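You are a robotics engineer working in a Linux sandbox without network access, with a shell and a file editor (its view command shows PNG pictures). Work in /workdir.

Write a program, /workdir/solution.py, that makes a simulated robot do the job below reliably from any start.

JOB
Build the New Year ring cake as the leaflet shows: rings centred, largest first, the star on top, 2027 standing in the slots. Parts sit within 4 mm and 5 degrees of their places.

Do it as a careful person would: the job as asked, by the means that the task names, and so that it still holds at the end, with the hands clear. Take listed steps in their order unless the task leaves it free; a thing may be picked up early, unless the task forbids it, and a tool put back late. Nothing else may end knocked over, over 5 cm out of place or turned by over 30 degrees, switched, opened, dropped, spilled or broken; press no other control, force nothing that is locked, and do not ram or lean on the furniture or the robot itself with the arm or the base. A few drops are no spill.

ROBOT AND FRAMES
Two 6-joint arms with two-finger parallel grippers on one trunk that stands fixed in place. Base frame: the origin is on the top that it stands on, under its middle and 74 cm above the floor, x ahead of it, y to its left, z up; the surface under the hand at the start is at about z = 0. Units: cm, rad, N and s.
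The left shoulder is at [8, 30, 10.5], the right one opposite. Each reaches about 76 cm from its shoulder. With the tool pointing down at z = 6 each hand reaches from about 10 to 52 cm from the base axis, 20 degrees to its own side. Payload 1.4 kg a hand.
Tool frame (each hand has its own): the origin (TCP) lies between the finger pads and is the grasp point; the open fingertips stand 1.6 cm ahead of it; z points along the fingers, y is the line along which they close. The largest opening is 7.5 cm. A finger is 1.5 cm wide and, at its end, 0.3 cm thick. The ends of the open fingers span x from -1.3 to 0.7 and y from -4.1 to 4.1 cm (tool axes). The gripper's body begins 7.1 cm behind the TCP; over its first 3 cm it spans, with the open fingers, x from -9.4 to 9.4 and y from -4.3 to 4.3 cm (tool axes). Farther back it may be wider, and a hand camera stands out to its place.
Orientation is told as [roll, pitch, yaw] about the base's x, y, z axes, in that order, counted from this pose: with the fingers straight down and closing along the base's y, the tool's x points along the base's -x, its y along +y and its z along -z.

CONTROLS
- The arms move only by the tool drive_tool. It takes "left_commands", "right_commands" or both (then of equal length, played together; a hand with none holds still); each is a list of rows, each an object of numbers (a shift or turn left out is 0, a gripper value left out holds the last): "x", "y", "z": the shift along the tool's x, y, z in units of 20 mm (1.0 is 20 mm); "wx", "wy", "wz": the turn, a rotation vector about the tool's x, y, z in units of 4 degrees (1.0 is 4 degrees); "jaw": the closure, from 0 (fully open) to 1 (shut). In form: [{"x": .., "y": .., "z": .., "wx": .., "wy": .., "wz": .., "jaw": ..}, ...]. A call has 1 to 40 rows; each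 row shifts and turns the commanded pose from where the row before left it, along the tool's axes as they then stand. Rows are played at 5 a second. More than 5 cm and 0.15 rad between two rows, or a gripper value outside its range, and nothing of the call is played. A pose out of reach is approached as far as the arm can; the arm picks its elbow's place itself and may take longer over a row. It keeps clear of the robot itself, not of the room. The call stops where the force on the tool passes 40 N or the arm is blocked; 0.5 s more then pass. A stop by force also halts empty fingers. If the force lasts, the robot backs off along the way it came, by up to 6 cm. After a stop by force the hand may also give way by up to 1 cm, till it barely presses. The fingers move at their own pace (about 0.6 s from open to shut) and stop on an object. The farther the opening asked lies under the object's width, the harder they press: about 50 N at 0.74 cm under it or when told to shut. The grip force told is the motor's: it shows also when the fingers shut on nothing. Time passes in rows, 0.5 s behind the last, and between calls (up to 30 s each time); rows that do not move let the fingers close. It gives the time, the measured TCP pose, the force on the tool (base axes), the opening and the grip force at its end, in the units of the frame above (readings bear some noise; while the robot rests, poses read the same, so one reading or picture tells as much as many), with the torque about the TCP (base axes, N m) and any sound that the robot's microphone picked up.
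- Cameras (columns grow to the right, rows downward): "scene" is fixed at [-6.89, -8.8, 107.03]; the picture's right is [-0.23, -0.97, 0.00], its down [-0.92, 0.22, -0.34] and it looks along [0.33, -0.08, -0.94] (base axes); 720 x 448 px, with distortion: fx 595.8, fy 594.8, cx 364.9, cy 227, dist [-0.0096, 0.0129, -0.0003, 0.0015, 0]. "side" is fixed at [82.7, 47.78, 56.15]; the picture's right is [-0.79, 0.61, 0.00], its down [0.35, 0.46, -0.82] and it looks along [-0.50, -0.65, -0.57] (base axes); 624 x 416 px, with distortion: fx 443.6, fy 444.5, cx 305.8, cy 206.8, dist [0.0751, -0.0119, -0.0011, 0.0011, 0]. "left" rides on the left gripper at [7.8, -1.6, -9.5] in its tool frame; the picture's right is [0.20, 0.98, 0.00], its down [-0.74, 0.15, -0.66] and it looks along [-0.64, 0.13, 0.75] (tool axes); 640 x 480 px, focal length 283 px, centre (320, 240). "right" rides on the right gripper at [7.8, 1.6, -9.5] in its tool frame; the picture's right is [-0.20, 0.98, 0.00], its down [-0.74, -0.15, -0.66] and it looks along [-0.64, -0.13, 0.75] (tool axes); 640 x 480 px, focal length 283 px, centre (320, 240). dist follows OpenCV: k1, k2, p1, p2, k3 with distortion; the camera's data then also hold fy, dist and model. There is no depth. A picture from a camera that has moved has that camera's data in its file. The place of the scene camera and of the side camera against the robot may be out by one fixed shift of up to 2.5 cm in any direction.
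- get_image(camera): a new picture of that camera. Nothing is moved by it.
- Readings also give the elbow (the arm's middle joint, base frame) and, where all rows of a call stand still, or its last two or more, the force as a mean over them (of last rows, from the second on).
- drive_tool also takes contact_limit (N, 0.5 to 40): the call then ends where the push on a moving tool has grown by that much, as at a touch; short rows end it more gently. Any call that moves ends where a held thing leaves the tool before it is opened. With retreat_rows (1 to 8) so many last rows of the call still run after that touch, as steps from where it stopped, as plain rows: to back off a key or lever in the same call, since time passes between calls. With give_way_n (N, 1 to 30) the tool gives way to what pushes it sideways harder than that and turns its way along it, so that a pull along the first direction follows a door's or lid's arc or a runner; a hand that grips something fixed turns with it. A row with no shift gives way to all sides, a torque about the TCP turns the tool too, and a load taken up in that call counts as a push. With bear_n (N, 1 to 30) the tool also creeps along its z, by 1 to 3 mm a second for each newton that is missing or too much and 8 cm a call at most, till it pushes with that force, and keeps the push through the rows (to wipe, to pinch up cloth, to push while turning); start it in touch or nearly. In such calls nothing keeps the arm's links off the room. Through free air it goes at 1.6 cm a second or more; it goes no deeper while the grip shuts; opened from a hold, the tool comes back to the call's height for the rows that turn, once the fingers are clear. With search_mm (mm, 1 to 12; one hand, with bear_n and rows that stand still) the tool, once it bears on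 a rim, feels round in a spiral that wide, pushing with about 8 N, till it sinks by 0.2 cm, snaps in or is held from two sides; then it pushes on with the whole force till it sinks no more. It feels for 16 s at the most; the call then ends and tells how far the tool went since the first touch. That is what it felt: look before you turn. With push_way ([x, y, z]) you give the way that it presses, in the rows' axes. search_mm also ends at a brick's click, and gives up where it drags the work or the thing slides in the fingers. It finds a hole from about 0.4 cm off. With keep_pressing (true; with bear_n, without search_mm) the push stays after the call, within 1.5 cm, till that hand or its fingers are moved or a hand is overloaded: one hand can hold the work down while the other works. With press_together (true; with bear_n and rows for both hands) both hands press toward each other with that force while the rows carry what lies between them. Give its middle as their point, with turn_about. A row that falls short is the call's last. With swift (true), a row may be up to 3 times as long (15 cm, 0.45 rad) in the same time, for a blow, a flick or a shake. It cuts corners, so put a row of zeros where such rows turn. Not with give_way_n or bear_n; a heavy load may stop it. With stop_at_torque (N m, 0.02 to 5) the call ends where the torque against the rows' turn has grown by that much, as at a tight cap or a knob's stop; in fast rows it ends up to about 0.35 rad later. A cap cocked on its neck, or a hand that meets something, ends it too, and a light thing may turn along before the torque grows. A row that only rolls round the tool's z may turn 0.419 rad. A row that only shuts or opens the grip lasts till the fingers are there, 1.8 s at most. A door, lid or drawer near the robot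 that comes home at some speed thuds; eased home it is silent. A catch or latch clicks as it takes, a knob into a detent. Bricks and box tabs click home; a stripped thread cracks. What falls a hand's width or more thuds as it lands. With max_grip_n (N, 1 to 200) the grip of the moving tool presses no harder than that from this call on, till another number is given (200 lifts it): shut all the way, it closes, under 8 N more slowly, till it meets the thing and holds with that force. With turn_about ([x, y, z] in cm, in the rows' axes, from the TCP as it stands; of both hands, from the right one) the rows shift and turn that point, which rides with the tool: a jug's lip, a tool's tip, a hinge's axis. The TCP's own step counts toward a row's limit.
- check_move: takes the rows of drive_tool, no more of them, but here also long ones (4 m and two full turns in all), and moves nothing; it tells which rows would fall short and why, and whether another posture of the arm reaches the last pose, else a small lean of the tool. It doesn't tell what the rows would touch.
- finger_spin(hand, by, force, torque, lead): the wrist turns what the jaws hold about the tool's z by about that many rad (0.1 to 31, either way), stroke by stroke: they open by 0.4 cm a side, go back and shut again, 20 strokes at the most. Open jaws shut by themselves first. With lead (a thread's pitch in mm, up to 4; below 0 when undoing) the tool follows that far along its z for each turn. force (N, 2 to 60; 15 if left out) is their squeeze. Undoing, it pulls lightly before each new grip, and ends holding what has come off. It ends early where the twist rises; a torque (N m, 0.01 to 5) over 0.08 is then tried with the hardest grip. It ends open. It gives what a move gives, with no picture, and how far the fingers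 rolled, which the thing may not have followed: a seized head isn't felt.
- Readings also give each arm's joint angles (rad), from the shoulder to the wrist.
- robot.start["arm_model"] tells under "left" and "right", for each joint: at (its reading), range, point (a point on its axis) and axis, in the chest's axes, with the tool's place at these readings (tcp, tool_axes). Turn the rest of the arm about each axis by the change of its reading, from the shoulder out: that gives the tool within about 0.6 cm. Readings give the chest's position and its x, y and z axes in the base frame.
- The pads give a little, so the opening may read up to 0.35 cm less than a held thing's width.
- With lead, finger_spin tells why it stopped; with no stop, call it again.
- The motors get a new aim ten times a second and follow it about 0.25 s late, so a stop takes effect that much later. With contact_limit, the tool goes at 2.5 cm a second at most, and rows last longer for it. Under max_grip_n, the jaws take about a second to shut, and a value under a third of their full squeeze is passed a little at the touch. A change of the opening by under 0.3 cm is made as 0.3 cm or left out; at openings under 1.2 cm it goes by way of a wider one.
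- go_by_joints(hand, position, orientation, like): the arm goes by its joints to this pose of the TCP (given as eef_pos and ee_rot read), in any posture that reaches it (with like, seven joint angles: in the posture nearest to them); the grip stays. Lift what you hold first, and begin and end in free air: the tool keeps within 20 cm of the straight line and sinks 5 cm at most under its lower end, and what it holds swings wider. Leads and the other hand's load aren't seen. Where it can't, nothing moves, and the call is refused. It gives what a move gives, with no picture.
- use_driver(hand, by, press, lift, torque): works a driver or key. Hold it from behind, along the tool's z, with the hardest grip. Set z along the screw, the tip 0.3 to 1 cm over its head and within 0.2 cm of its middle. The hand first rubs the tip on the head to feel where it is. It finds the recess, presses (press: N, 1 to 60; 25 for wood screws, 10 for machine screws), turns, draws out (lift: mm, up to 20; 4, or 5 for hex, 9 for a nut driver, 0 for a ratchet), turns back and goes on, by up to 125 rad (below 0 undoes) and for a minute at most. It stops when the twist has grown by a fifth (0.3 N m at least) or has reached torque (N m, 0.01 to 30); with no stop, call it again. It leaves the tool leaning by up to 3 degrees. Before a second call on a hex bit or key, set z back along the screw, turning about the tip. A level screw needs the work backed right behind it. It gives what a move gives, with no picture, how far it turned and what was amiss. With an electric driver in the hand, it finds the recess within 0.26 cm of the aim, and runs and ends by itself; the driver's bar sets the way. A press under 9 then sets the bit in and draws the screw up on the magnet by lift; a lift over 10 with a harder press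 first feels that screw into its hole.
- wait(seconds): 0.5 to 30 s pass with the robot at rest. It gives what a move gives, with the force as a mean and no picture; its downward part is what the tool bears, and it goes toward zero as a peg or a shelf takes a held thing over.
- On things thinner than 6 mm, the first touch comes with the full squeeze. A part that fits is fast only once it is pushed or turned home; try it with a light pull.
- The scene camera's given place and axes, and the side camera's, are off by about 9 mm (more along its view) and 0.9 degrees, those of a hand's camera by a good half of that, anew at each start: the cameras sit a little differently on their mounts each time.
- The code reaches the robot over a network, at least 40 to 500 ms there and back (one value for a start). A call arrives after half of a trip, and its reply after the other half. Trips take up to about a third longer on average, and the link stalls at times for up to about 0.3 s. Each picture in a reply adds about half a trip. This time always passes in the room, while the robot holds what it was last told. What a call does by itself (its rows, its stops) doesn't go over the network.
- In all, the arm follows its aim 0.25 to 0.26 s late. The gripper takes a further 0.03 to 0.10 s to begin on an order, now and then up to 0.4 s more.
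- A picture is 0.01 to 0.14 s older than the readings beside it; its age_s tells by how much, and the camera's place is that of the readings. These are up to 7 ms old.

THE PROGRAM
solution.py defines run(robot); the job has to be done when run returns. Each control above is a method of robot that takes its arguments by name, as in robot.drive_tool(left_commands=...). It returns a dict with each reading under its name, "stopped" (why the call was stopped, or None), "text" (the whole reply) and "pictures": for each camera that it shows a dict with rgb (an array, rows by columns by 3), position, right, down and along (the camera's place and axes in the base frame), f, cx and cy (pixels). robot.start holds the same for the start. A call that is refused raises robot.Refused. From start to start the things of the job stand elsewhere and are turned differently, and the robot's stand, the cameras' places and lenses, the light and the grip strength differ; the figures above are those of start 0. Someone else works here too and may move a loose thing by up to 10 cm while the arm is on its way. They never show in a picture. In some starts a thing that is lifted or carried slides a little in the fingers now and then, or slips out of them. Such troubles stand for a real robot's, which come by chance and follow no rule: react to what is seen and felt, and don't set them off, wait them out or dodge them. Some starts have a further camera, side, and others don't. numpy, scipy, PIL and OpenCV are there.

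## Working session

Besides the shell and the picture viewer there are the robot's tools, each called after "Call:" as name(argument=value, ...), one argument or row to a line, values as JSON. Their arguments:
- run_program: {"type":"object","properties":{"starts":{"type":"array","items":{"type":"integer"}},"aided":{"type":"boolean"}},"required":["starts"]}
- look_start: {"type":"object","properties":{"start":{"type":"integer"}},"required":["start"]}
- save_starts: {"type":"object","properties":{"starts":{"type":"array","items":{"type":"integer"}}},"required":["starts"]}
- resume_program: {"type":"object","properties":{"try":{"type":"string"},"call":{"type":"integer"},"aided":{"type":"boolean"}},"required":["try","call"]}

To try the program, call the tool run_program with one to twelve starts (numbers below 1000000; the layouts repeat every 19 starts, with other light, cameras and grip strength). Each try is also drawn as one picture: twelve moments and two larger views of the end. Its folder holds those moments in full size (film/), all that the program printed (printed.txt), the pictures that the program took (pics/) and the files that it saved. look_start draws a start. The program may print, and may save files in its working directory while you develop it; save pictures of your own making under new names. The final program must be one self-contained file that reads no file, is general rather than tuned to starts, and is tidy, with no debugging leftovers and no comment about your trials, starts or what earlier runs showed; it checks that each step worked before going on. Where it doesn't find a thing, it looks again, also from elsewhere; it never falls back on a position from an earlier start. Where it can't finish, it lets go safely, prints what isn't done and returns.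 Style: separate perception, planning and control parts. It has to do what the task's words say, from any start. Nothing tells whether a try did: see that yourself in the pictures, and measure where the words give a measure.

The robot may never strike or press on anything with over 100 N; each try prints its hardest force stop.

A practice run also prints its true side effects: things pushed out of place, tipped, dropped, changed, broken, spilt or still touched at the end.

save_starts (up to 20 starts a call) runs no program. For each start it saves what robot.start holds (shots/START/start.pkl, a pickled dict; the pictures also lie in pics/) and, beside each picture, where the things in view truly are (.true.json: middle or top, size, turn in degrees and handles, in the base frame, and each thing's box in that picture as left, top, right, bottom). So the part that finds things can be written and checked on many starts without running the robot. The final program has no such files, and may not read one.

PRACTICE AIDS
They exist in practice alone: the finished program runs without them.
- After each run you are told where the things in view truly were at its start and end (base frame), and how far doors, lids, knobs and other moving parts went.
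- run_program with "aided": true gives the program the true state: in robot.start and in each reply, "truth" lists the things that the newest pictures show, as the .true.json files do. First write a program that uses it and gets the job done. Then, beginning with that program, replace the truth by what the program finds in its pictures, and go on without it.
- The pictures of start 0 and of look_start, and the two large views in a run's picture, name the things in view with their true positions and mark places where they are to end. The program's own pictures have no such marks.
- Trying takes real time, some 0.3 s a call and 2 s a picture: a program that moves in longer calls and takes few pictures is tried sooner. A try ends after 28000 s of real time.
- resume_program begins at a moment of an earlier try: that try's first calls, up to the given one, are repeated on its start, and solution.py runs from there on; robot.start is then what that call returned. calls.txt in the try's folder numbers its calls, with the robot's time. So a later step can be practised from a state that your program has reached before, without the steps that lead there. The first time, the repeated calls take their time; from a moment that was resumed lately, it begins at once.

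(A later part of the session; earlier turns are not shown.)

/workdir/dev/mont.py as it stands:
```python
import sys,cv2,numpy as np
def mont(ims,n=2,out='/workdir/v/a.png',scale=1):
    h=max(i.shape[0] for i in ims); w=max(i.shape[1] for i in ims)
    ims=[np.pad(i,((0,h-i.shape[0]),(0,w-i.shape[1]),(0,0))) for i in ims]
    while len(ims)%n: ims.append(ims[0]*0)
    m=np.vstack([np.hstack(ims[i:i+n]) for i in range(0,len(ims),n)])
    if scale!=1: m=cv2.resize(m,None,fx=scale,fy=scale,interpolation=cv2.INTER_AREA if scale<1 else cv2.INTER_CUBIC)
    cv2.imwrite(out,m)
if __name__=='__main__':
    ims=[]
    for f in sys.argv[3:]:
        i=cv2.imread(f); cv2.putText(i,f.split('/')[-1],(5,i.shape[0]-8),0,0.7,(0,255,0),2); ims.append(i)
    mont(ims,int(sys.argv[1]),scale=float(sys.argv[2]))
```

```bash
cd /workdir; cat src/48_parts_seen.py; cat dev/h.py dev/drop.py dev/tr.sh dev/sum.sh dev/st.py dev/build.sh dev/resume.sh
```

```text
# ======================================================================================
# Perception: parts at rest and in the hand
# ======================================================================================


@cache
def model_of(part, in_holder=False):
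    if isinstance(part, Ring):
        return RingModel(part)
    if isinstance(part, Star):
        return SolidModel(star_pieces(), PEG_LENGTH * in_holder)
    return SolidModel(figure_pieces(part.digit), 0.75 * in_holder)


def hide_part(view, part, pose, border=2):
    if isinstance(part, Ring):
        pieces = [turned((part.radius, 0.0), (part.radius, RING_HEIGHT))]
    else:
        pieces = model_of(part).pieces
    for corners in pieces:
        view.hide(apply(pose, corners), border)


def measure_resting(view, part, guess, doubt, tilt=0.02):
    """The fit of a part that stands within doubt (cm) and tilt of the guess."""
    model = model_of(part, tilt_of(guess) < 0.5)
    if not isinstance(part, Ring):
        foot = shift(*origin(guess))
        spread = np.array([doubt, doubt, 0.06 + 4 * tilt, tilt, tilt, 0.03 + doubt / 10])
        return model.seek(view, lambda values: foot @ from_step(values) @ inverse(foot) @ guess,
                          spread)
    spread = np.array([doubt, doubt, 0.15 + 5 * tilt, tilt, tilt, 1.0])
    fit = model.seek(view, lambda values: guess @ from_step(values * (1, 1, 1, 1, 1, 0))
                     @ turn("z", values[..., 5]), spread)
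    fit.pose = fit.pose @ turn("z", -fit.values[5])
    return fit


def measure_heading(view, rings, usual):
    """Which way the rings on one tray face. Each one's icing tells that up to a wave."""
    yaws = usual + span(np.pi / 2, 0.005)
    votes = 0.3 * np.cos(4 * (yaws - usual))
    for ring in rings:
        fit = measure_resting(view, ring, ring.pose, 1.0)
        votes += fit.sound * np.cos(ring.waves * (yaws - yaw_of(ring.pose) - fit.values[5]))
    return yaws[votes.argmax()]


def measure_stacked(view, ring, guess, doubt):
    """The fit of a ring that lies level in the stack, within doubt (cm) of the guess."""
    start = guess @ shift(z=-0.1)
    fit = model_of(ring).seek(view, lambda values: start @ upright(*np.moveaxis(values, -1, 0)),
                              np.array([doubt, doubt, 0.04, 1.0]))
    fit.pose = guess @ shift(*fit.values[:2])
    return fit


def measure_in_views(views, part, doubt):
    """The mean pose of a part on the board, from the views that show it well; or None."""
    if isinstance(part, Ring) and tilt_of(part.pose) < 0.06:
        fits = [measure_stacked(view, part, part.pose, doubt) for view in views]
    else:
        fits = [measure_resting(view, part, part.pose, doubt) for view in views]
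        leaning = [measure_resting(view, part, part.pose, doubt, 0.15) for view in views]
        merits = [evidence(views, part, fit.pose).sum() if fit.sound else -np.inf
                  for fit in fits + leaning]
        if max(merits[len(fits):]) > 1.2 * max(0, *merits[:len(fits)]) + 10:
            return straightened((fits + leaning)[np.argmax(merits)].pose)
    fits = [fit for fit in fits if fit.sound]
    if not fits:
        return None
    best = best_of(fits).pose
    agreeing = [origin(fit.pose) for fit in fits if length(origin(fit.pose) - origin(best)) < 0.5]
    return straightened(shift(*np.mean(agreeing, 0) - origin(best)) @ best)


def board_error(view, board, stack, hiding):
    """What takes the board to where the view has it, or None. hiding lists parts and poses."""
    view = view.moved()
    for part, pose in hiding:
        hide_part(view, part, pose)
    fit = measure_board(view, board, len(stack), 0.15, 0.005)
    return fit.pose @ inverse(board) if fit.share > 0.7 and fit.count > 25 else None


def fixed_view(picture, correction=np.eye(4)):
    pose = shift(*picture["position"])
    pose[:3, :3] = Rotation.from_matrix(
        np.transpose([picture[axis] for axis in ("right", "down", "along")])).as_matrix()
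    return View(picture, correction @ pose)


def unlike(part, poses, scores, count):
    """The best few poses that differ well from each other."""
    chosen = []
    for pose in poses[np.argsort(-scores)]:
        if all(part.distance(pose, other) > 1.0 for other in chosen):
            chosen.append(pose)
        if len(chosen) == count:
            break
    return chosen


def likely_poses(view, part, spots):
    """The poses, of the part's stances at these spots, that stand out most in one view."""
    model, poses, scores = model_of(part), [], []
    spots = spots[view.shows(view.pixels(spots + part.centre))]
    if not len(spots):
        return []
    for stance in part.stances if part.pose is not None else part.level_stances:
        outline = model.outline(apply(inverse(stance), view.eye - spots.mean(0)))
        tried = shift(*spots.T) @ stance
        poses.append(tried[np.argsort(-model.score(view, outline.thinned(32), tried, True))[:40]])
        scores.append(model.score(view, outline.thinned(150), poses[-1], True))
    return unlike(part, np.concatenate(poses), np.concatenate(scores), 20)


def spot_ring(view, ring, spots):
    """For each spot, on what share of its round a level ring of this size stands out there."""
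    def standing_out(places, count):
        inner, crest, outer = (
            view.nearest(view.dough, view.pixels(places[:, None] + ring.centre + circle(count) * radius))
            for radius in (ring.radius - 2.1, ring.middle - 0.1, ring.radius + 0.6))
        return np.clip((crest - np.maximum(inner, outer)) / 0.4, 0, 1).mean(1)

    scores = standing_out(spots, 10)
    best = np.argsort(-scores)[:300]
    return np.bincount(best, standing_out(spots[best], 60), len(spots))


def spot_solids(view, spots):
    """For each spot, how much it stands out from all about it as pale or as chocolate."""
    def standing_out(image, height):
        places = spots + height * UP
        pixels = view.pixels(places)
        about = view.nearest(image, view.pixels(places[:, None] + 2.7 * circle(16)))
        middle = view.nearest(blurred(image, 1.2), pixels)
        return (middle - about.mean(1) - 1.5 * about.std(1)) * view.shows(pixels)

    return np.maximum(standing_out(view.blue, 4.0), standing_out(view.cocoa, 1.0))


def evidence(views, part, pose):
    """In each view, by how many points the outline is borne out more than it is not."""
    model, spread = model_of(part, tilt_of(pose) < 0.2), [0.2] * 3 + [0.02] * 3
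    fits = [fit_outline(view, model, around(pose), spread, (5, 3, 2)) for view in views]
    return np.array([fit.count * (1 - 0.5 / max(fit.share, 0.1)) for fit in fits])


def candidates(views, part, spots):
    """Poses that stand out in one of the last two views, moved to where all views agree."""
    def refined(lead):
        def place(values):
            return lead @ shift(*part.centre) @ from_step(values) @ shift(*-part.centre)

        return place(search(views, model, place, np.repeat([0.25, 0.12], 3))[0])

    model, poses, scores = model_of(part), [], []
    for view in views[-2:]:
        for lead in likely_poses(view, part, spots):
            ray = unit(apply(lead, part.centre) - view.eye)
            poses.append(shift(*np.outer(np.roll(span(2.4, 0.15), 17), ray).T) @ lead)
            scores.append(joint_score(views, model, poses[-1], roughly=True))
    leads = unlike(part, np.concatenate(poses), np.concatenate(scores), 5) if poses else []
    return [refined(lead) for lead in leads]


def recognise(views, parts, spots):
    """The parts and poses near the spots that two views at least bear out, the surest first."""
    found = []
    for part in parts:
        for pose in candidates(views, part, spots):
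            support = np.sort(evidence(views, part, pose))
            if support[-2] > 20 and support.sum() > 40:
                found.append((support.sum(), part, pose))
    return [entry[1:] for entry in sorted(found, key=lambda entry: -entry[0])]


def straightened(pose):
    """The pose without a tilt that is too slight to be told from the errors of measuring."""
    return levelled(pose, pose[2, 3]) if tilt_of(pose) < 0.06 else pose


class Held:
    """Follows a part in the fingers from picture to picture.

    Its values are a step from the planned pinch, a soft part's squash, the direction of
    that, and the turn of a ring's icing. Drift and slip tell by how much they may change.
    One picture hardly shows how far off a slim part is, so for that the first and the third
    of these count across and along the camera's ray.
    """

    RING_DRIFT = np.array([0.05, 0.05, 0.1, 0.04, 0.015, 0.03, 0.02, 0.05, 0.02])
    RING_SLIP = np.array([0.45, 0.08, 0.3, 0.06, 0.1, 0.05, 0.05, 0.1, 1.0])
    SOLID_DRIFT = np.array([0.08, 0.04, 0.025, 0.015, 0.02, 0.02, 1e-4, 1e-4, 1e-4])
    SOLID_SLIP = np.array([0.45, 0.05, 0.06, 0.06, 0.08, 0.05, 1e-4, 1e-4, 1e-4])

    def __init__(self, part, grip, planned, reached):
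        self.part = part
        self.pinch = grip.pinch
        self.planned = inverse(planned) @ grip.pinch
        step = to_step(inverse(self.planned) @ inverse(reached) @ grip.pinch)
        self.values = np.r_[step * (1, 0, 1, 0, 1, 0), part.squash, 0.0, 0.0]
        self.axes = np.eye(len(self.values))
        self.seen = False
        self.soft = isinstance(part, Ring)
        self.drift = self.RING_DRIFT if self.soft else self.SOLID_DRIFT
        self.slip = self.RING_SLIP if self.soft else self.SOLID_SLIP

    @property
    def squash(self):
        return self.values[6]

    @property
    def grasp(self):
        """The tool's pose on the part as that will lie when it is let go."""
        return self.pinch @ inverse(self.planned @ from_step(self.values[:6]))

    @property
    def flat_grasp(self):
        """The same, for a part that a level surface has turned back out of its sag."""
        return self.pinch @ inverse(self.planned @ upright(*self.values[[0, 1, 2, 5]]))

    def shape(self, values):
        squash = np.tile(np.eye(4), values.shape[:-1] + (1, 1))
        squash[..., 1, 1] = values[..., 6]
        squash = turn("z", values[..., 7]) @ squash @ turn("z", -values[..., 7])
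        return (self.planned @ from_step(values[..., :6]) @ squash @ inverse(self.pinch)
                @ turn("z", values[..., 8]))

    def slid(self, view, model, place):
        """Fits that start from slides along the pads: the best one for each height or pitch."""
        outline = outline_in(view, model, place(0 * self.values))
        second, reach = (2, 0.5) if self.soft else (4, 0.16)
        for value in span(reach, reach / 2) if len(outline.points) > 8 else ():
            slides = np.zeros((25, len(self.values)))
            slides[:, 0], slides[:, second] = np.linspace(-1.2, 1.2, 25), value
            lead = slides[model.score(view, outline, place(slides)).argmax()]
            fit = fit_outline(view, model, lambda change: place(lead + change), 2 * self.drift,
                              (4, 3, 2, 2))
            fit.values = fit.values + lead
            yield fit

    def update(self, view, tool, may_jump=True):
        """Measures the part anew; returns the share of its outline that the view bears out."""
        def place(change):
            return tool @ self.shape(self.values + change @ self.axes)

        if not self.soft:
            ray = view.eye - apply(tool @ self.shape(self.values), self.part.centre)
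            x, _, z = ray @ (tool @ self.planned)[:3, :3]
            self.axes[:3, :3] = turn("y", -np.arctan2(x, z))[:3, :3]
        model = model_of(self.part)
        fit = fit_outline(view, model, place, self.drift, (5, 3, 2))
        if may_jump:
            jumped = best_of([model.seek(view, place, self.slip), *self.slid(view, model, place)])
            gain = 1.03 if self.soft else 1.1
            fit = jumped if jumped.support > gain * fit.support + 3 or not self.seen else fit
        if fit.share > 0.5:
            self.values, self.seen = self.values + fit.values @ self.axes, True
        return fit.share

    def sink(self, tool, depth):
        """Takes the part to be so much lower than was thought, along the camera's ray."""
        rise = ((tool @ self.planned)[:3, :3] @ self.axes[2, :3])[2]
        self.values = self.values - self.axes[2] * depth / max(rise, 0.5)

# ---- dev harness: logging
import pickle, builtins, traceback, time as _time
np.set_printoptions(precision=2, suppress=True, linewidth=190)
_f = open('trace.txt', 'w')
TIME_ALLOWED = 2000.0
LOG = []; LAST = {}; TRUTH = {}; CUR = {}
def tr(*a): builtins.print('%4.0f' % LAST.get('time', 0), *a, file=_f, flush=True)
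def print(*a): tr('!!', *a); builtins.print(*a)
def _key(t):
    return t['name'] + ('%.1f' % max(t['size']) if 'ring' in t['name'] else '')
def _merge(tt):
    twos = [t for t in tt if 'two' in t['name']]
    new = {_key(t): t for t in tt if 'two' not in t['name']}
    if 'two0' not in TRUTH:
        new.update({'two%d' % i: t for i, t in enumerate(twos)})
    else:
        ks = [k for k in ('two0', 'two1') if k in TRUTH]
        best = min(itertools.permutations(('two0', 'two1'), len(twos)), key=lambda p: sum(length(np.subtract(TRUTH[k]['centre'], t['centre'])) if k in TRUTH else 5 for k, t in zip(p, twos)))
        new.update(dict(zip(best, twos)))
    for k, t in new.items():
        if k in TRUTH and k != CUR.get('key') and (length(np.subtract(TRUTH[k]['centre'], t['centre'])) > .25 or abs(TRUTH[k]['tilt'] - t['tilt']) > 4):
            tr('   ** MOVED', k, TRUTH[k]['centre'], TRUTH[k]['yaw'], '->', t['centre'], t['yaw'], 'tilt', t['tilt'])
        TRUTH[k] = t
def key_of(p):
    if isinstance(p, Ring): return 'almond ring%.1f' % (2 * p.radius)
    if isinstance(p, Star): return 'chocolate star topper'
    if p.digit != '2': return 'chocolate figure ' + {'0': 'zero', '7': 'seven'}[p.digit]
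    at = CUR.get('at') if CUR.get('part') is p else None
    at = p.pose if at is None else at
    return min(('two0', 'two1'), key=lambda k: length(TRUTH[k]['centre'] - apply(at, p.centre)) if k in TRUTH and at is not None else 99)
def _pair(table): CUR['at'] = None
def true_board():
    B = TRUTH['slate cake board']; return upright(*B['centre'][:2], 0, np.radians(B['yaw'] + 90))
def true_of(p):
    return TRUTH.get(key_of(p)) if TRUTH else None
def err(p, pose):
    t = true_of(p)
    CUR['at'] = pose if CUR.get('part') is p else CUR.get('at'); t = true_of(p)
    if isinstance(p, Figure) and p.digit == '2' and TRUTH: t = min((TRUTH[k] for k in ('two0', 'two1') if k in TRUTH), key=lambda t: length(t['centre'] - apply(pose, p.centre)))
    if not t: return ''
    c = apply(CUR['table'].board @ inverse(true_board()), t['centre'])
    mid = {Ring: .7, Star: 3.45, Figure: 2.9}[type(p)]
    return 'err %s T%d/%d' % (apply(pose, mid * UP) - c, np.degrees(tilt_of(pose)), t['tilt'])
def off(p):
    t = true_of(p)
    if not t: return ''
    g = p.goal(true_board()); return 'OFF %s z%.1f T%d Y%d' % ((t['centre'] - origin(g))[:2], t['foot_top_z'][0] - g[2, 3], t['tilt'], t['yaw'] - TRUTH['slate cake board']['yaw'])
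_note = Arm.note
def note(self, reply):
    _note(self, reply); LAST.update(reply)
    if reply.get('truth'): _merge(reply['truth'])
Arm.note = note
_picture = Arm.picture
def picture(self):
    reply = self.robot.get_image(camera=self.side); pic = reply['pictures'][self.side]
    if reply.get('truth'): _merge(reply['truth'])
    p = CUR.get('part'); table = CUR['table']
    LOG.append(dict(tag=CUR.get('tag'), side=self.side, pic=dict(pic, rgb=cv2.imencode('.png', pic['rgb'], [cv2.IMWRITE_PNG_COMPRESSION, 1])[1]), q=self.readings, cam=self.calibration.camera(self.readings), tool=self.tool, opening=self.opening, truth=dict(TRUTH), time=LAST['time'],
                    part=table.parts.index(p) if p else None, poses=[q.pose for q in table.parts], board=table.board))
    return pic
Arm.picture = picture
def wrap_method(cls, name, after=None, before=None):
    f = getattr(cls, name)
    def g(self, *a, **k):
        old = CUR.get('tag'); CUR['tag'] = name
        if before: before(self, *a, **k)
        try: r = f(self, *a, **k)
        finally: CUR['tag'] = old
        if after: after(self, r, *a, **k)
        return r
    setattr(cls, name, g)
_measure_resting = measure_resting
def measure_resting(view, part, guess, doubt, tilt=0.02):
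    f = _measure_resting(view, part, guess, doubt, tilt)
    if CUR.get('tag') in ('examine', 'inspect'): CUR.setdefault('fits', []).append('%s %.2f/%d' % (part.name[-4:], f.share, f.count)); return f
    tr('    #%d rest %.1f  %.2f/%d' % (len(LOG) - 1, doubt, f.share, f.count), 'step', origin(f.pose) - origin(guess), err(part, f.pose), off(part) if CUR.get('done') else '')
    return f
measure_resting_dev = measure_resting
_update = Held.update
def update(self, view, tool, may_jump=True):
    before = self.values.copy(); s = _update(self, view, tool, may_jump); a = CUR['arm']
    LOG[-1].update(held=before, after=self.values.copy(), planned=self.planned, pinch=self.pinch)
    tr('    #%d held %.2f' % (len(LOG) - 1, s), '%.2f/%.0f' % (a.opening, LAST[a.side + '_grip_force']), self.values[:7], err(self.part, tool @ self.shape(self.values)), off(self.part) if length(origin(tool)[:2] - origin(CUR['h'].goal)[:2]) < 10 else '')
    return s
Held.update = update
def _start(self):
    CUR['at'] = None; CUR.update(part=self.part, key=key_of(self.part) if TRUTH else None, arm=self.arm, h=self, done=False); g = self.plan.grasp
    tr(self.part.name, self.arm.side, 'cost %.1f width %.1f pitch %.1f' % (self.plan.cost, self.grip.width, np.arctan2(g[2, 0], -g[2, 2])), origin(self.part.pose), '->', origin(self.goal))
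wrap_method(Handling, 'run', before=_start)
wrap_method(Handling, 'let_go', before=lambda self: CUR.update(done=True))
wrap_method(Handling, 'track')
wrap_method(Arm, 'lower', after=lambda self, r, tool, *a: tr('    lowered to %.2f' % (self.tool[2, 3] - tool[2, 3]), np.array(LAST[self.side + '_ft_force'])))
for _c in (SolidHandling, RingHandling): wrap_method(_c, 'find_seat', after=lambda self, r, v, s: tr('        seat', r if r is None else origin(r) - origin(s), CUR.pop('b', '')))
wrap_method(Handling, 'sight', after=lambda self, r, d: tr('        judged', origin(self.part.pose) - origin(self.part.goal(self.table.board)), CUR.pop('b', '')) if CUR['done'] else 0)
_measure_board = measure_board
def measure_board(*a):
    f = _measure_board(*a); CUR['b'] = 'board %.2f/%d' % (f.share, f.count); return f
wrap_method(Arm, 'calibrate', after=lambda self, r, t: tr('calibrated', self.side, len(self.calibration.sightings), self.calibration.values[:2], np.degrees(self.calibration.values[2:8])))
_evidence = evidence
def evidence(v, p, pose):
    r = _evidence(v, p, pose); CUR.setdefault('ev', []).extend(['%s:%s' % (p.name.replace(' cm ring', '').split()[-1], '/'.join('%d' % x for x in r))] * int(r.max() > 15)); return r
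_recognise = recognise
def recognise(*a):
    r = _recognise(*a); fits = CUR.pop('fits', [])
    CUR['lost'] = [p for p in CUR['table'].parts if p.lost]; tr('    #%d recognise' % (len(LOG) - 1), *CUR.pop('ev', []))
    return r
wrap_method(Scout, 'examine', after=lambda *a: [tr('      found', p.name, origin(p.pose), 'Y%d' % np.degrees(yaw_of(p.pose)), err(p, p.pose)) for p in CUR['lost'] if not p.lost])
wrap_method(Scout, 'look_at', before=lambda self, t, b, *a: tr('look_at', t, len(b)))
_measure_heading = measure_heading
def measure_heading(v, rings, u):
    CUR['tag'] = 'examine'; y = _measure_heading(v, rings, u); CUR['tag'] = None; tr('heading %.1f' % np.degrees(y), (true_of(rings[0]) or {}).get('yaw'), *CUR.pop('fits', [])); return y
_fixed_view = fixed_view
def fixed_view(pic, c):
    v = _fixed_view(pic, c); LOG.append(dict(tag='scene', pic=dict(pic, rgb=cv2.imencode('.png', pic['rgb'])[1]), truth=dict(TRUTH), cam=v.pose)); return v
_init = Builder.__init__
def init(self, robot): _init(self, robot); CUR['table'] = self.table; CUR['builder'] = self
Builder.__init__ = init
def _inspected(self, r):
    tr('   inspected #%d' % (len(LOG) - 1), *['%s:%s' % (p.name.replace(' cm ring', '').split()[-1], 'LOST' if p.lost else '%.2f' % p.offset(self.table.board)[0] + ('/' + err(p, p.pose)[4:] if TRUTH and 0 else '')) for p in self.table.parts if p.pose is not None and self.table.over_board(p.pose)])
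wrap_method(Scout, 'inspect', after=_inspected, before=lambda self: CUR.update(key=None))
_measure_stacked = measure_stacked
def measure_stacked(view, ring, guess, doubt):
    f = _measure_stacked(view, ring, guess, doubt)
    if CUR.get('tag') != 'inspect': tr('        stacked', ring.name[4:8], '%.2f/%d' % (f.share, f.count), f.values[:2], err(ring, f.pose))
    return f
def _tip(self):
    tr('        tip %.2f' % (fingertip_height(self.arm.tool, self.arm.opening) - self.goal[2, 3]), 'hover %.2f' % self.hover)
wrap_method(RingHandling, 'align', after=lambda self, r, s: _tip(self))
class Proxy:
    def __init__(self, robot): self.__dict__.update(_r=robot, start=robot.start, Refused=robot.Refused, count=0)
    def __getattr__(self, name):
        def call(**k):
            self.count += 1
            return getattr(self._r, name)(**k)
        return call
STATES = []; RESUME = None
PART_KEYS = ('pose', 'lost', 'slot', 'moves', 'nudges', 'failed_picks')
def _checkpoint(self):
    t = self.table
    STATES.append(copy.deepcopy(dict(call=self.robot.count, time=LAST['time'], model=self.robot.start['arm_model'], cams=list(self.scout.corrections), corrections=self.scout.corrections,
        parts=[{k: v for k, v in vars(p).items() if k in PART_KEYS} for p in t.parts], table={k: getattr(t, k) for k in ('board', 'ground', 'trays', 'in_doubt')}, figures=[t.parts.index(f) for f in self.figures],
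        arms=[dict({k: getattr(a, k) for k in ('aim', 'friction', 'handicap')}, cal=vars(a.calibration)) for a in self.arms], truth=TRUTH)))
    tr('-- state %d call %d' % (len(STATES) - 1, self.robot.count))
wrap_method(Builder, 'step', before=_checkpoint)
def _restore(self):
    s = RESUME; t = self.table
    for p, d in zip(t.parts, s['parts']): vars(p).update(d)
    vars(t).update(s['table']); self.figures = [t.parts[i] for i in s['figures']]; self.scout.corrections = s['corrections']; TRUTH.update(s['truth'])
    for a, d in zip(self.arms, s['arms']): vars(a.calibration).update(d.pop('cal')); vars(a).update(d)
_run = run
def run(robot):
    robot = Proxy(robot)
    if RESUME:
        robot.count = RESUME['call']; robot.start = dict(robot.wait(seconds=.5), arm_model=RESUME['model'], pictures=dict.fromkeys(RESUME['cams']))
        Arm.wake = lambda self: None; Scout.survey = lambda self: _restore(CUR['builder'])
    _merge(robot.start.get('truth', [])); t0 = _time.process_time()
    try: _run(robot)
    except Exception: tr(traceback.format_exc()); builtins.print(traceback.format_exc()[-300:])
    finally:
        CUR['key'] = None; b = CUR['builder']
        if TRUTH:
            b.arms[0].note(robot.wait(seconds=.5))
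            _pair(b.table)
            for p in b.table.parts: tr('END', p.name, off(p))
        tr('cpu %.0f' % (_time.process_time() - t0))
        pickle.dump(STATES, open('states.pkl', 'wb'))
        pickle.dump(dict(log=LOG, cal={a.side: (a.calibration.seen_mount, a.calibration.values) for a in b.arms}), open('log.pkl', 'wb'))
# practice only: lets parts fall on purpose, to exercise the recovery
DROP = dict(kinds=(Figure,), chance=1.0, seed=1, each=1)
_rng = {}
_carry = Handling.carry
def carry(self, tool):
    p = self.part; r = _rng.setdefault('r', np.random.default_rng(DROP['seed']))
    if isinstance(p, DROP['kinds']) and getattr(p, 'drops', 0) < DROP['each'] and r.random() < DROP['chance'] and getattr(p, 'level', 9) >= DROP.get('level', 0):
        p.drops = getattr(p, 'drops', 0) + 1; CUR['drop'] = r.uniform(*DROP.get('span', (0.15, 0.95)))
    _carry(self, tool)
Handling.carry = carry
_play = Arm.play
def play(self, rows, **options):
    share = CUR.pop('drop', None)
    if share is None: return _play(self, rows, **options)
    k = int(share * (len(rows) - 2)); n = len(rows); rows = [dict(r) for r in rows[:k + 2]]; rows[k]['jaw'] = jaw_for(self.opening + 1.0)
    _play(self, rows, max_grip_n=200.0); self.holding = False; self.anchor(self.readings)
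    self.note(self.robot.wait(seconds=1.0)); t = true_of(CUR['part'])
    tr('   DROPPED in row %d/%d at' % (k, n), origin(self.tool), t and (t['centre'], t['yaw'], t['tilt']))
    raise Trouble('let fall')
Arm.play = play
#!/bin/bash
# tr.sh RUN FROM TO [pattern to leave out]
awk -v a=${2:-0} -v b=${3:-9999} '$1>=a && $1<=b' /workdir/runs/$1*/trace.txt | grep -vE "${4:-rest 0.6|-- state}" | tr -s ' ' | cut -c1-165
#!/bin/bash
# sum.sh run-prefix : condensed traces
for d in /workdir/runs/$1*; do echo "== $(basename $d)"; grep -E '!!|MOVED|inspected|Error' $d/trace.txt | cut -c1-170
python3 - $d <<'PY'
import sys,re,numpy as np
L=open(sys.argv[1]+'/trace.txt').read().split('\n')
o=[]
for l in L:
    m=re.search(r'END .*OFF \[(.*)\] z(\S+) T(\d+) Y(\S+)',l)
    if m:
        d=np.hypot(*map(float,m[1].split()));y=(int(m[4])+90)%180-90
        o.append('%.0f'%(10*d)+('z'+m[2] if abs(float(m[2]))>.15 else '')+('T'+m[3] if int(m[3])>1 else '')+('Y%d'%y if 'ring' not in l and abs(y)>1 else ''))
print('END mm:',' '.join(o),'| moves',sum(' cost ' in l for l in L),'lowers',sum('lowered' in l for l in L),L[-2])
PY
done
from v1 import *
import lib
def state(run,k):
    s=pickle.load(open(f'/workdir/runs/{run}/states.pkl','rb'))[k]
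    class R: pass
    r=R();r.start=dict(pickle.load(open('/workdir/shots/0/start.pkl','rb')),arm_model=s['model'])
    b=Builder(r);t=b.table
    for p,d in zip(t.parts,s['parts']): vars(p).update(d)
    vars(t).update(s['table']);b.figures=[t.parts[i] for i in s['figures']]
    for a,d in zip(b.arms,s['arms']): vars(a.calibration).update(d.pop('cal'));vars(a).update(d);a.readings=a.aim
    return b
#!/bin/bash
# build.sh [extra.py]
cd /workdir; cat src/[0-9]*.py > dev/lib.py; cat dev/lib.py $@ > solution.py; python3 -m py_compile solution.py
#!/bin/bash
# resume.sh RUN STATE [extra.py]
cd /workdir; python3 - $1 $2 <<'PY'
import pickle,sys,base64
s=pickle.load(open(f'/workdir/runs/{sys.argv[1]}/states.pkl','rb'))[int(sys.argv[2])]
open('/workdir/dev/_res.py','w').write('import base64\nRESUME = pickle.loads(base64.b64decode(%r))\n'%base64.b64encode(pickle.dumps(s)))
print('call',s['call'],'time',s['time'])
PY
dev/build.sh dev/h.py dev/_res.py $3
```

```bash
cd /workdir; ls runs | tail -20; dev/sum.sh 046; dev/tr.sh 046_start21 150 400
```

```text
035_start9
036_start9
037_start110
037_start113
037_start9
038_start9
039_start3
039_start9
040_start9
041_start110
041_start9
042_start9
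043_start110
044_start110
045_start21
045_start23
045_start30
046_start21
046_start23
046_start30
== 046_start21
 325    ** MOVED almond ring16.0 [39.0, 4.0, 1.9] -166.0 -> [39.5, 4.3, 1.9] -167.0 tilt 0
 329    ** MOVED almond ring16.0 [39.4, 4.2, 1.9] -167.0 -> [39.7, 4.4, 1.9] -167.0 tilt 0
 384    inspected #52 16.0:0.73 14.8:0.31
 384 !! Giving up: the 14.8 cm ring is out of reach
 397 !! Not in place: the 16.0 cm ring, the 14.8 cm ring, the 13.6 cm ring, the 12.4 cm ring, the 11.2 cm ring, the 10.0 cm ring, the 8.8 cm ring, the 7.6 cm ring, the 6.
END mm: 8 3 236z-3.6 249z-5.0 397z-6.4 386z-7.8 385z-9.2 403z-10.6 236z-12.0 249z-13.4 280z-13.8Y2 115z-0.4Y-14 177z-0.4Y-14 119z-0.4Y-14 182z-0.4Y-14 | moves 2 lowers 2  398 cpu 57
== 046_start23
 317    ** MOVED almond ring16.0 [43.9, -20.9, 1.9] -165.0 -> [43.2, -20.2, 1.9] -165.0 tilt 0
 347    inspected #55 16.0:1.15 14.8:0.26
 347 !! Giving up: the 14.8 cm ring is out of reach
 356 !! Not in place: the 16.0 cm ring, the 14.8 cm ring, the 13.6 cm ring, the 12.4 cm ring, the 11.2 cm ring, the 10.0 cm ring, the 8.8 cm ring, the 7.6 cm ring, the 6.
END mm: 11 2 229z-3.6 224z-5.0 377z-6.4 379z-7.8 376z-9.2 368z-10.6 229z-12.0 224z-13.4 271z-13.8 147z-0.4Y-16 165z-0.4Y-16 110z-0.4Y-16 183z-0.4Y-16 | moves 3 lowers 3  357 cpu 48
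== 046_start30
 266    ** MOVED almond ring16.0 [40.7, 4.6, 1.9] -166.0 -> [40.6, 4.0, 1.9] -165.0 tilt 0
 313    inspected #47 16.0:0.67 14.8:0.37
 313 !! Giving up: the 14.8 cm ring is out of reach
 325 !! Not in place: the 16.0 cm ring, the 14.8 cm ring, the 13.6 cm ring, the 12.4 cm ring, the 11.2 cm ring, the 10.0 cm ring, the 8.8 cm ring, the 7.6 cm ring, the 6.
END mm: 6 4 222z-3.6 272z-5.0 426z-6.4 370z-7.8 379z-9.2 406z-10.6 222z-12.0 272z-13.4 282z-13.8Y-2 134z-0.4Y-26 208z-0.4Y-26 148z-0.4Y-26 175z-0.4Y-26 | moves 2 lowers 2  326 cpu 51
 166 #24 recognise
 166 look_at [20. 21.2 0.4] 0
 176 look_at [20. 21.2 0.4] 1
 181 #26 recognise star:0/36/55/59 star:0/34/55/59 star:0/26/45/51
 181 found the star [20.72 21.61 0.32] Y1 err [-0.27 -0.17 -0.13] T0/0
 181 look_at [ 42.86 -31.34 0.4 ] 0
 201 heading -96.0 -96.0 ring 0.91/211 ring 0.94/114 ring 0.94/62 ring 0.89/119 ring 0.90/96
 201 look_at [34.68 32.88 0.4 ] 0
 217 heading -89.2 -89.0 ring 0.85/87 ring 0.90/199 ring 0.90/157 ring 0.84/58 ring 0.95/141
 217 the 16.0 cm ring left cost 2.2 width 1.5 pitch -0.2 [24.42 36.6 0.4 ] -> [40.74 1.88 1.2 ]
 223 #29 rest 1.5 0.92/237 step [-0.73 0.16 -0.18] err [-0.79 -0.07 -0.18] T0/0 
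 225 #30 rest 0.4 0.89/186 step [ 0.04 -0.04 0.04] err [-0.76 -0.11 -0.14] T0/0 
 228 lowered to -0.17 [1.4 0.5 1.9]
 231 #31 held 0.86 1.45/2 [-0.01 -0.01 0.15 0.01 -0.01 -0.01 0.94] err [-0.31 -0.18 -0.14] T0/0 
 238 #32 held 0.87 1.29/5 [-0.03 -0.03 0.07 -0.07 -0.01 -0.01 0.86] err [-0.13 -0.34 0.86] T68/69 
 245 #33 held 0.88 1.29/5 [-0.03 -0.03 0.08 -0.06 -0. -0. 0.84] err [-0.12 -0.62 0.82] T64/65 OFF [-0.9 4.04] z-0.6 T65 Y-75
 245 seat [-0.16 -0.11 -0.07] board 0.99/67
 252 #34 held 0.88 1.29/4 [ 0. -0.03 0.07 -0.02 0.01 0. 0.85] err [ 0.06 -1.06 -0.13] T1/1 OFF [-0.1 0.04] z0.0 T1 Y-74
 252 seat [-0.16 0.02 0.01] board 0.75/57
 257 #35 held 0.84 1.29/5 [-0. -0.04 -0.01 -0.03 0.01 0.01 0.85] err [ 0.2 -0.92 -0.04] T1/2 OFF [-0.2 -0.06] z-0.1 T2 Y-74
 257 seat [-0.09 0.09 0.05] board 0.90/69
 260 #36 held 0.87 1.29/4 [-0. -0.03 -0.04 -0.01 0. 0.01 0.86] err [ 0.19 -0.88 -0.15] T0/1 OFF [ 0. -0.06] z0.0 T1 Y-75
 260 seat [-0.04 0.14 0.02] board 0.74/54
 262 #37 held 0.85 1.29/4 [ 0. -0.03 -0.07 -0.02 0. 0. 0.85] err [ 0.24 -0.88 -0.11] T1/2 OFF [-0.1 0.04] z-0.1 T2 Y-75
 262 seat [-0. 0.17 0.06] board 0.85/64
 264 #38 held 0.84 1.29/4 [ 0.01 -0.04 -0.08 -0.03 0.01 0.01 0.85] err [ 0.31 -0.91 -0.08] T1/2 OFF [0. 0.04] z-0.1 T2 Y-74
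 264 seat [-0.01 0.16 0.03] board 0.80/60
 264 tip 0.47 hover 0.17
 268 #39 rest 0.5 0.88/212 step [-0.17 -0.16 -0.17] err [-0.16 0.04 -0.15] T0/0 OFF [ 0. -0.06] z0.0 T0 Y-74
 268 stacked 16.0 0.89/214 [0.09 0.08] err [-0.02 0.03 0. ] T0/0
 268 judged [-0.02 -0.02 0. ] board 0.89/101
 280 the 14.8 cm ring right cost 2.7 width 1.5 pitch -0.4 [ 51.43 -37.01 0.4 ] -> [40.74 1.88 2.6 ]
 288 #40 rest 1.5 0.90/168 step [-0.33 -0.2 -0.5 ] err [-0.04 -0.19 -0.5 ] T0/0 
 294 #41 rest 0.4 0.94/153 step [-0.03 -0.02 0.05] err [-0.08 -0.21 -0.46] T0/0 
 299 lowered to -0.06 [ 2.4 -1. 2.6]
 302 #42 held 0.94 1.42/2 [ 0.02 0.01 0.09 -0.01 0. -0. 0.93] err [ 0.05 -0.73 -0.47] T0/0 
 309 #43 held 0.92 1.42/2 [ 0.02 -0.01 0.03 -0.01 0.06 -0.01 0.92] err [ 0.07 -0.43 0.2 ] T66/67 
 315 #44 held 0.47 1.19/7 [ 0.02 -0.01 0.03 -0.01 0.06 -0.01 0.92] err [-0.78 1. 0.86] T65/77 OFF [-4.5 0.34] z-1.8 T77 Y21
 315 seat [0. 0. 0.] board 0.88/14
 322 #45 held 0.58 1.16/6 [-0.43 -0.05 -0.36 -0.06 0.11 0.03 0.83] err [ 1.09 -0.4 -0.36] T7/8 OFF [-1.2 -0.46] z-1.6 T8 Y59
 322 seat [-0.05 -0.17 -0.05] board 0.90/66
 325 ** MOVED almond ring16.0 [39.0, 4.0, 1.9] -166.0 -> [39.5, 4.3, 1.9] -167.0 tilt 0
 327 #46 held 0.52 1.16/4 [-0.44 -0.01 -0.5 -0.05 0.12 0.04 0.84] err [ 1.03 -0.15 -0.38] T8/8 OFF [-0.3 -0.46] z-1.8 T8 Y58
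 327 seat [-0.04 -0.07 -0.08] board 0.78/65
 329 ** MOVED almond ring16.0 [39.4, 4.2, 1.9] -167.0 -> [39.7, 4.4, 1.9] -167.0 tilt 0
 330 #47 held 0.57 1.16/4 [-0.45 -0.02 -0.51 -0.06 0.13 0.05 0.85] err [ 0.96 -0.15 -0.35] T8/9 OFF [-0.2 -0.36] z-1.9 T9 Y59
 330 seat [-0.06 -0.06 -0.09] board 0.81/66
 334 #48 held 0.61 1.16/4 [-0.46 -0.01 -0.51 -0.06 0.12 0.07 0.85] err [ 0.93 -0.29 -0.22] T7/8 OFF [-0.2 -0.26] z-1.9 T8 Y58
 334 seat [-0.06 -0.09 -0.05] board 0.78/62
 337 #49 held 0.39 1.16/5 [-0.46 -0.01 -0.51 -0.06 0.12 0.07 0.85] err [ 0.92 -0.18 0.04] T7/10 OFF [-0.1 -0.26] z-2.0 T10 Y58
 337 seat [-0.06 -0.06 -0.08] board 0.90/53
 337 tip 0.77 hover 0.10
 342 #50 rest 0.5 0.84/147 step [ 0.37 -0.09 -0.13] err [ 0.12 -0.13 -0.21] T0/0 OFF [ 0.1 -0.26] z0.0 T0 Y60
 342 stacked 14.8 0.80/140 [0.12 0.05] err [ 0.04 -0.04 0. ] T0/0
 342 stacked 16.0 0.75/51 [0.3 0.75] err [-0.51 0.24 0. ] T0/0
 342 judged [ 0.14 -0.29 0. ] board 0.93/79
 342 look_at [40.74 1.88 2.6 ] 0
 362 look_at [40.74 1.88 2.6 ] 1
 384 inspected #52 16.0:0.73 14.8:0.31
 384 !! Giving up: the 14.8 cm ring is out of reach
 397 !! Not in place: the 16.0 cm ring, the 14.8 cm ring, the 13.6 cm ring, the 12.4 cm ring, the 11.2 cm ring, the 10.0 cm ring, the 8.8 cm ring, the 7.6 cm ring, t
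 398 END the 16.0 cm ring OFF [0.6 0.54] z0.0 T0 Y-77
 398 END the 14.8 cm ring OFF [ 0.1 -0.26] z0.0 T0 Y60
 398 END the 13.6 cm ring OFF [-0.1 23.64] z-3.6 T0 Y2
 398 END the 12.4 cm ring OFF [ -1.2 -24.86] z-5.0 T0 Y-5
 398 END the 11.2 cm ring OFF [ -8.2 -38.86] z-6.4 T0 Y-5
 398 END the 10.0 cm ring OFF [ 2.5 38.54] z-7.8 T0 Y2
 398 END the 8.8 cm ring OFF [-16.7 34.74] z-9.2 T0 Y2
 398 END the 7.6 cm ring OFF [ 10.9 -38.76] z-10.6 T0 Y-5
 398 END the 6.4 cm ring OFF [-0.1 23.64] z-12.0 T0 Y2
 398 END the 5.2 cm ring OFF [ -1.2 -24.86] z-13.4 T0 Y-5
 398 END the star OFF [-20. 19.64] z-13.8 T0 Y2
 398 END a figure 2 OFF [-10.48 -4.8 ] z-0.4 T0 Y-14
 398 END a figure 0 OFF [-13.5 -11.39] z-0.4 T0 Y-14
 398 END a figure 2 OFF [-11.91 -0.57] z-0.4 T0 Y-14
 398 END a figure 7 OFF [-8.72 15.94] z-0.4 T0 Y-14
 398 cpu 57
```

```bash
cd /workdir/dev; cat v1.py; python3 v1.py 046_start21 43 44 45 49
```

```text
from lib import *
import pickle,sys,glob
from mont import mont
np.set_printoptions(precision=2,suppress=True,linewidth=170)
def load(run):
    d=glob.glob(f'/workdir/runs/{run}*')[0] if '_' not in str(run) else f'/workdir/runs/{run}'
    return pickle.load(open(d+'/log.pkl','rb'))['log']
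def pic_of(e):
    p=e['pic']
    return dict(p,rgb=cv2.imdecode(p['rgb'],1)) if p['rgb'].ndim<3 else p
def view_of(e):
    v=View(pic_of(e),e['cam']);v.hide_hand(e['tool'],e['opening']);return v
def draw(v,model,pose,im=None,k=2,col=None):
    if im is None: im=cv2.resize(v.rgb[:,:,::-1].astype('u1'),None,fx=k,fy=k,interpolation=cv2.INTER_CUBIC)
    o=outline_in(v,model,pose)
    if len(o.points)==0: return im
    px,n=o.seen_in(v,pose);d,f=model.edges(v,pose,o,px,n,2);ok=f&(np.abs(d)<2*model.roughness)
    for p,s in zip(px,ok):
        cv2.circle(im,tuple(((p+.5)*k-.5).round().astype(int).tolist()),1,col or ((0,255,0) if s else (255,0,255)),-1)
    return im
def tile(ims,cols,path='/workdir/v/a.png'):
    h=max(i.shape[0] for i in ims);w=max(i.shape[1] for i in ims);rows=-(-len(ims)//cols)
    out=np.zeros((rows*h,cols*w,3),'u1')
    for k,i in enumerate(ims): out[k//cols*h:k//cols*h+i.shape[0],k%cols*w:k%cols*w+i.shape[1]]=i
    cv2.imwrite(path,out)
if __name__=='__main__':
    L=load(sys.argv[1]);ims=[]
    for i in map(int,sys.argv[2:]):
        im=np.ascontiguousarray(pic_of(L[i])['rgb'][:,:,::-1]);cv2.putText(im,str(i),(5,20),0,.7,(0,255,255),2);ims.append(im)
    tile(ims,2 if len(ims)<5 else 3)
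```

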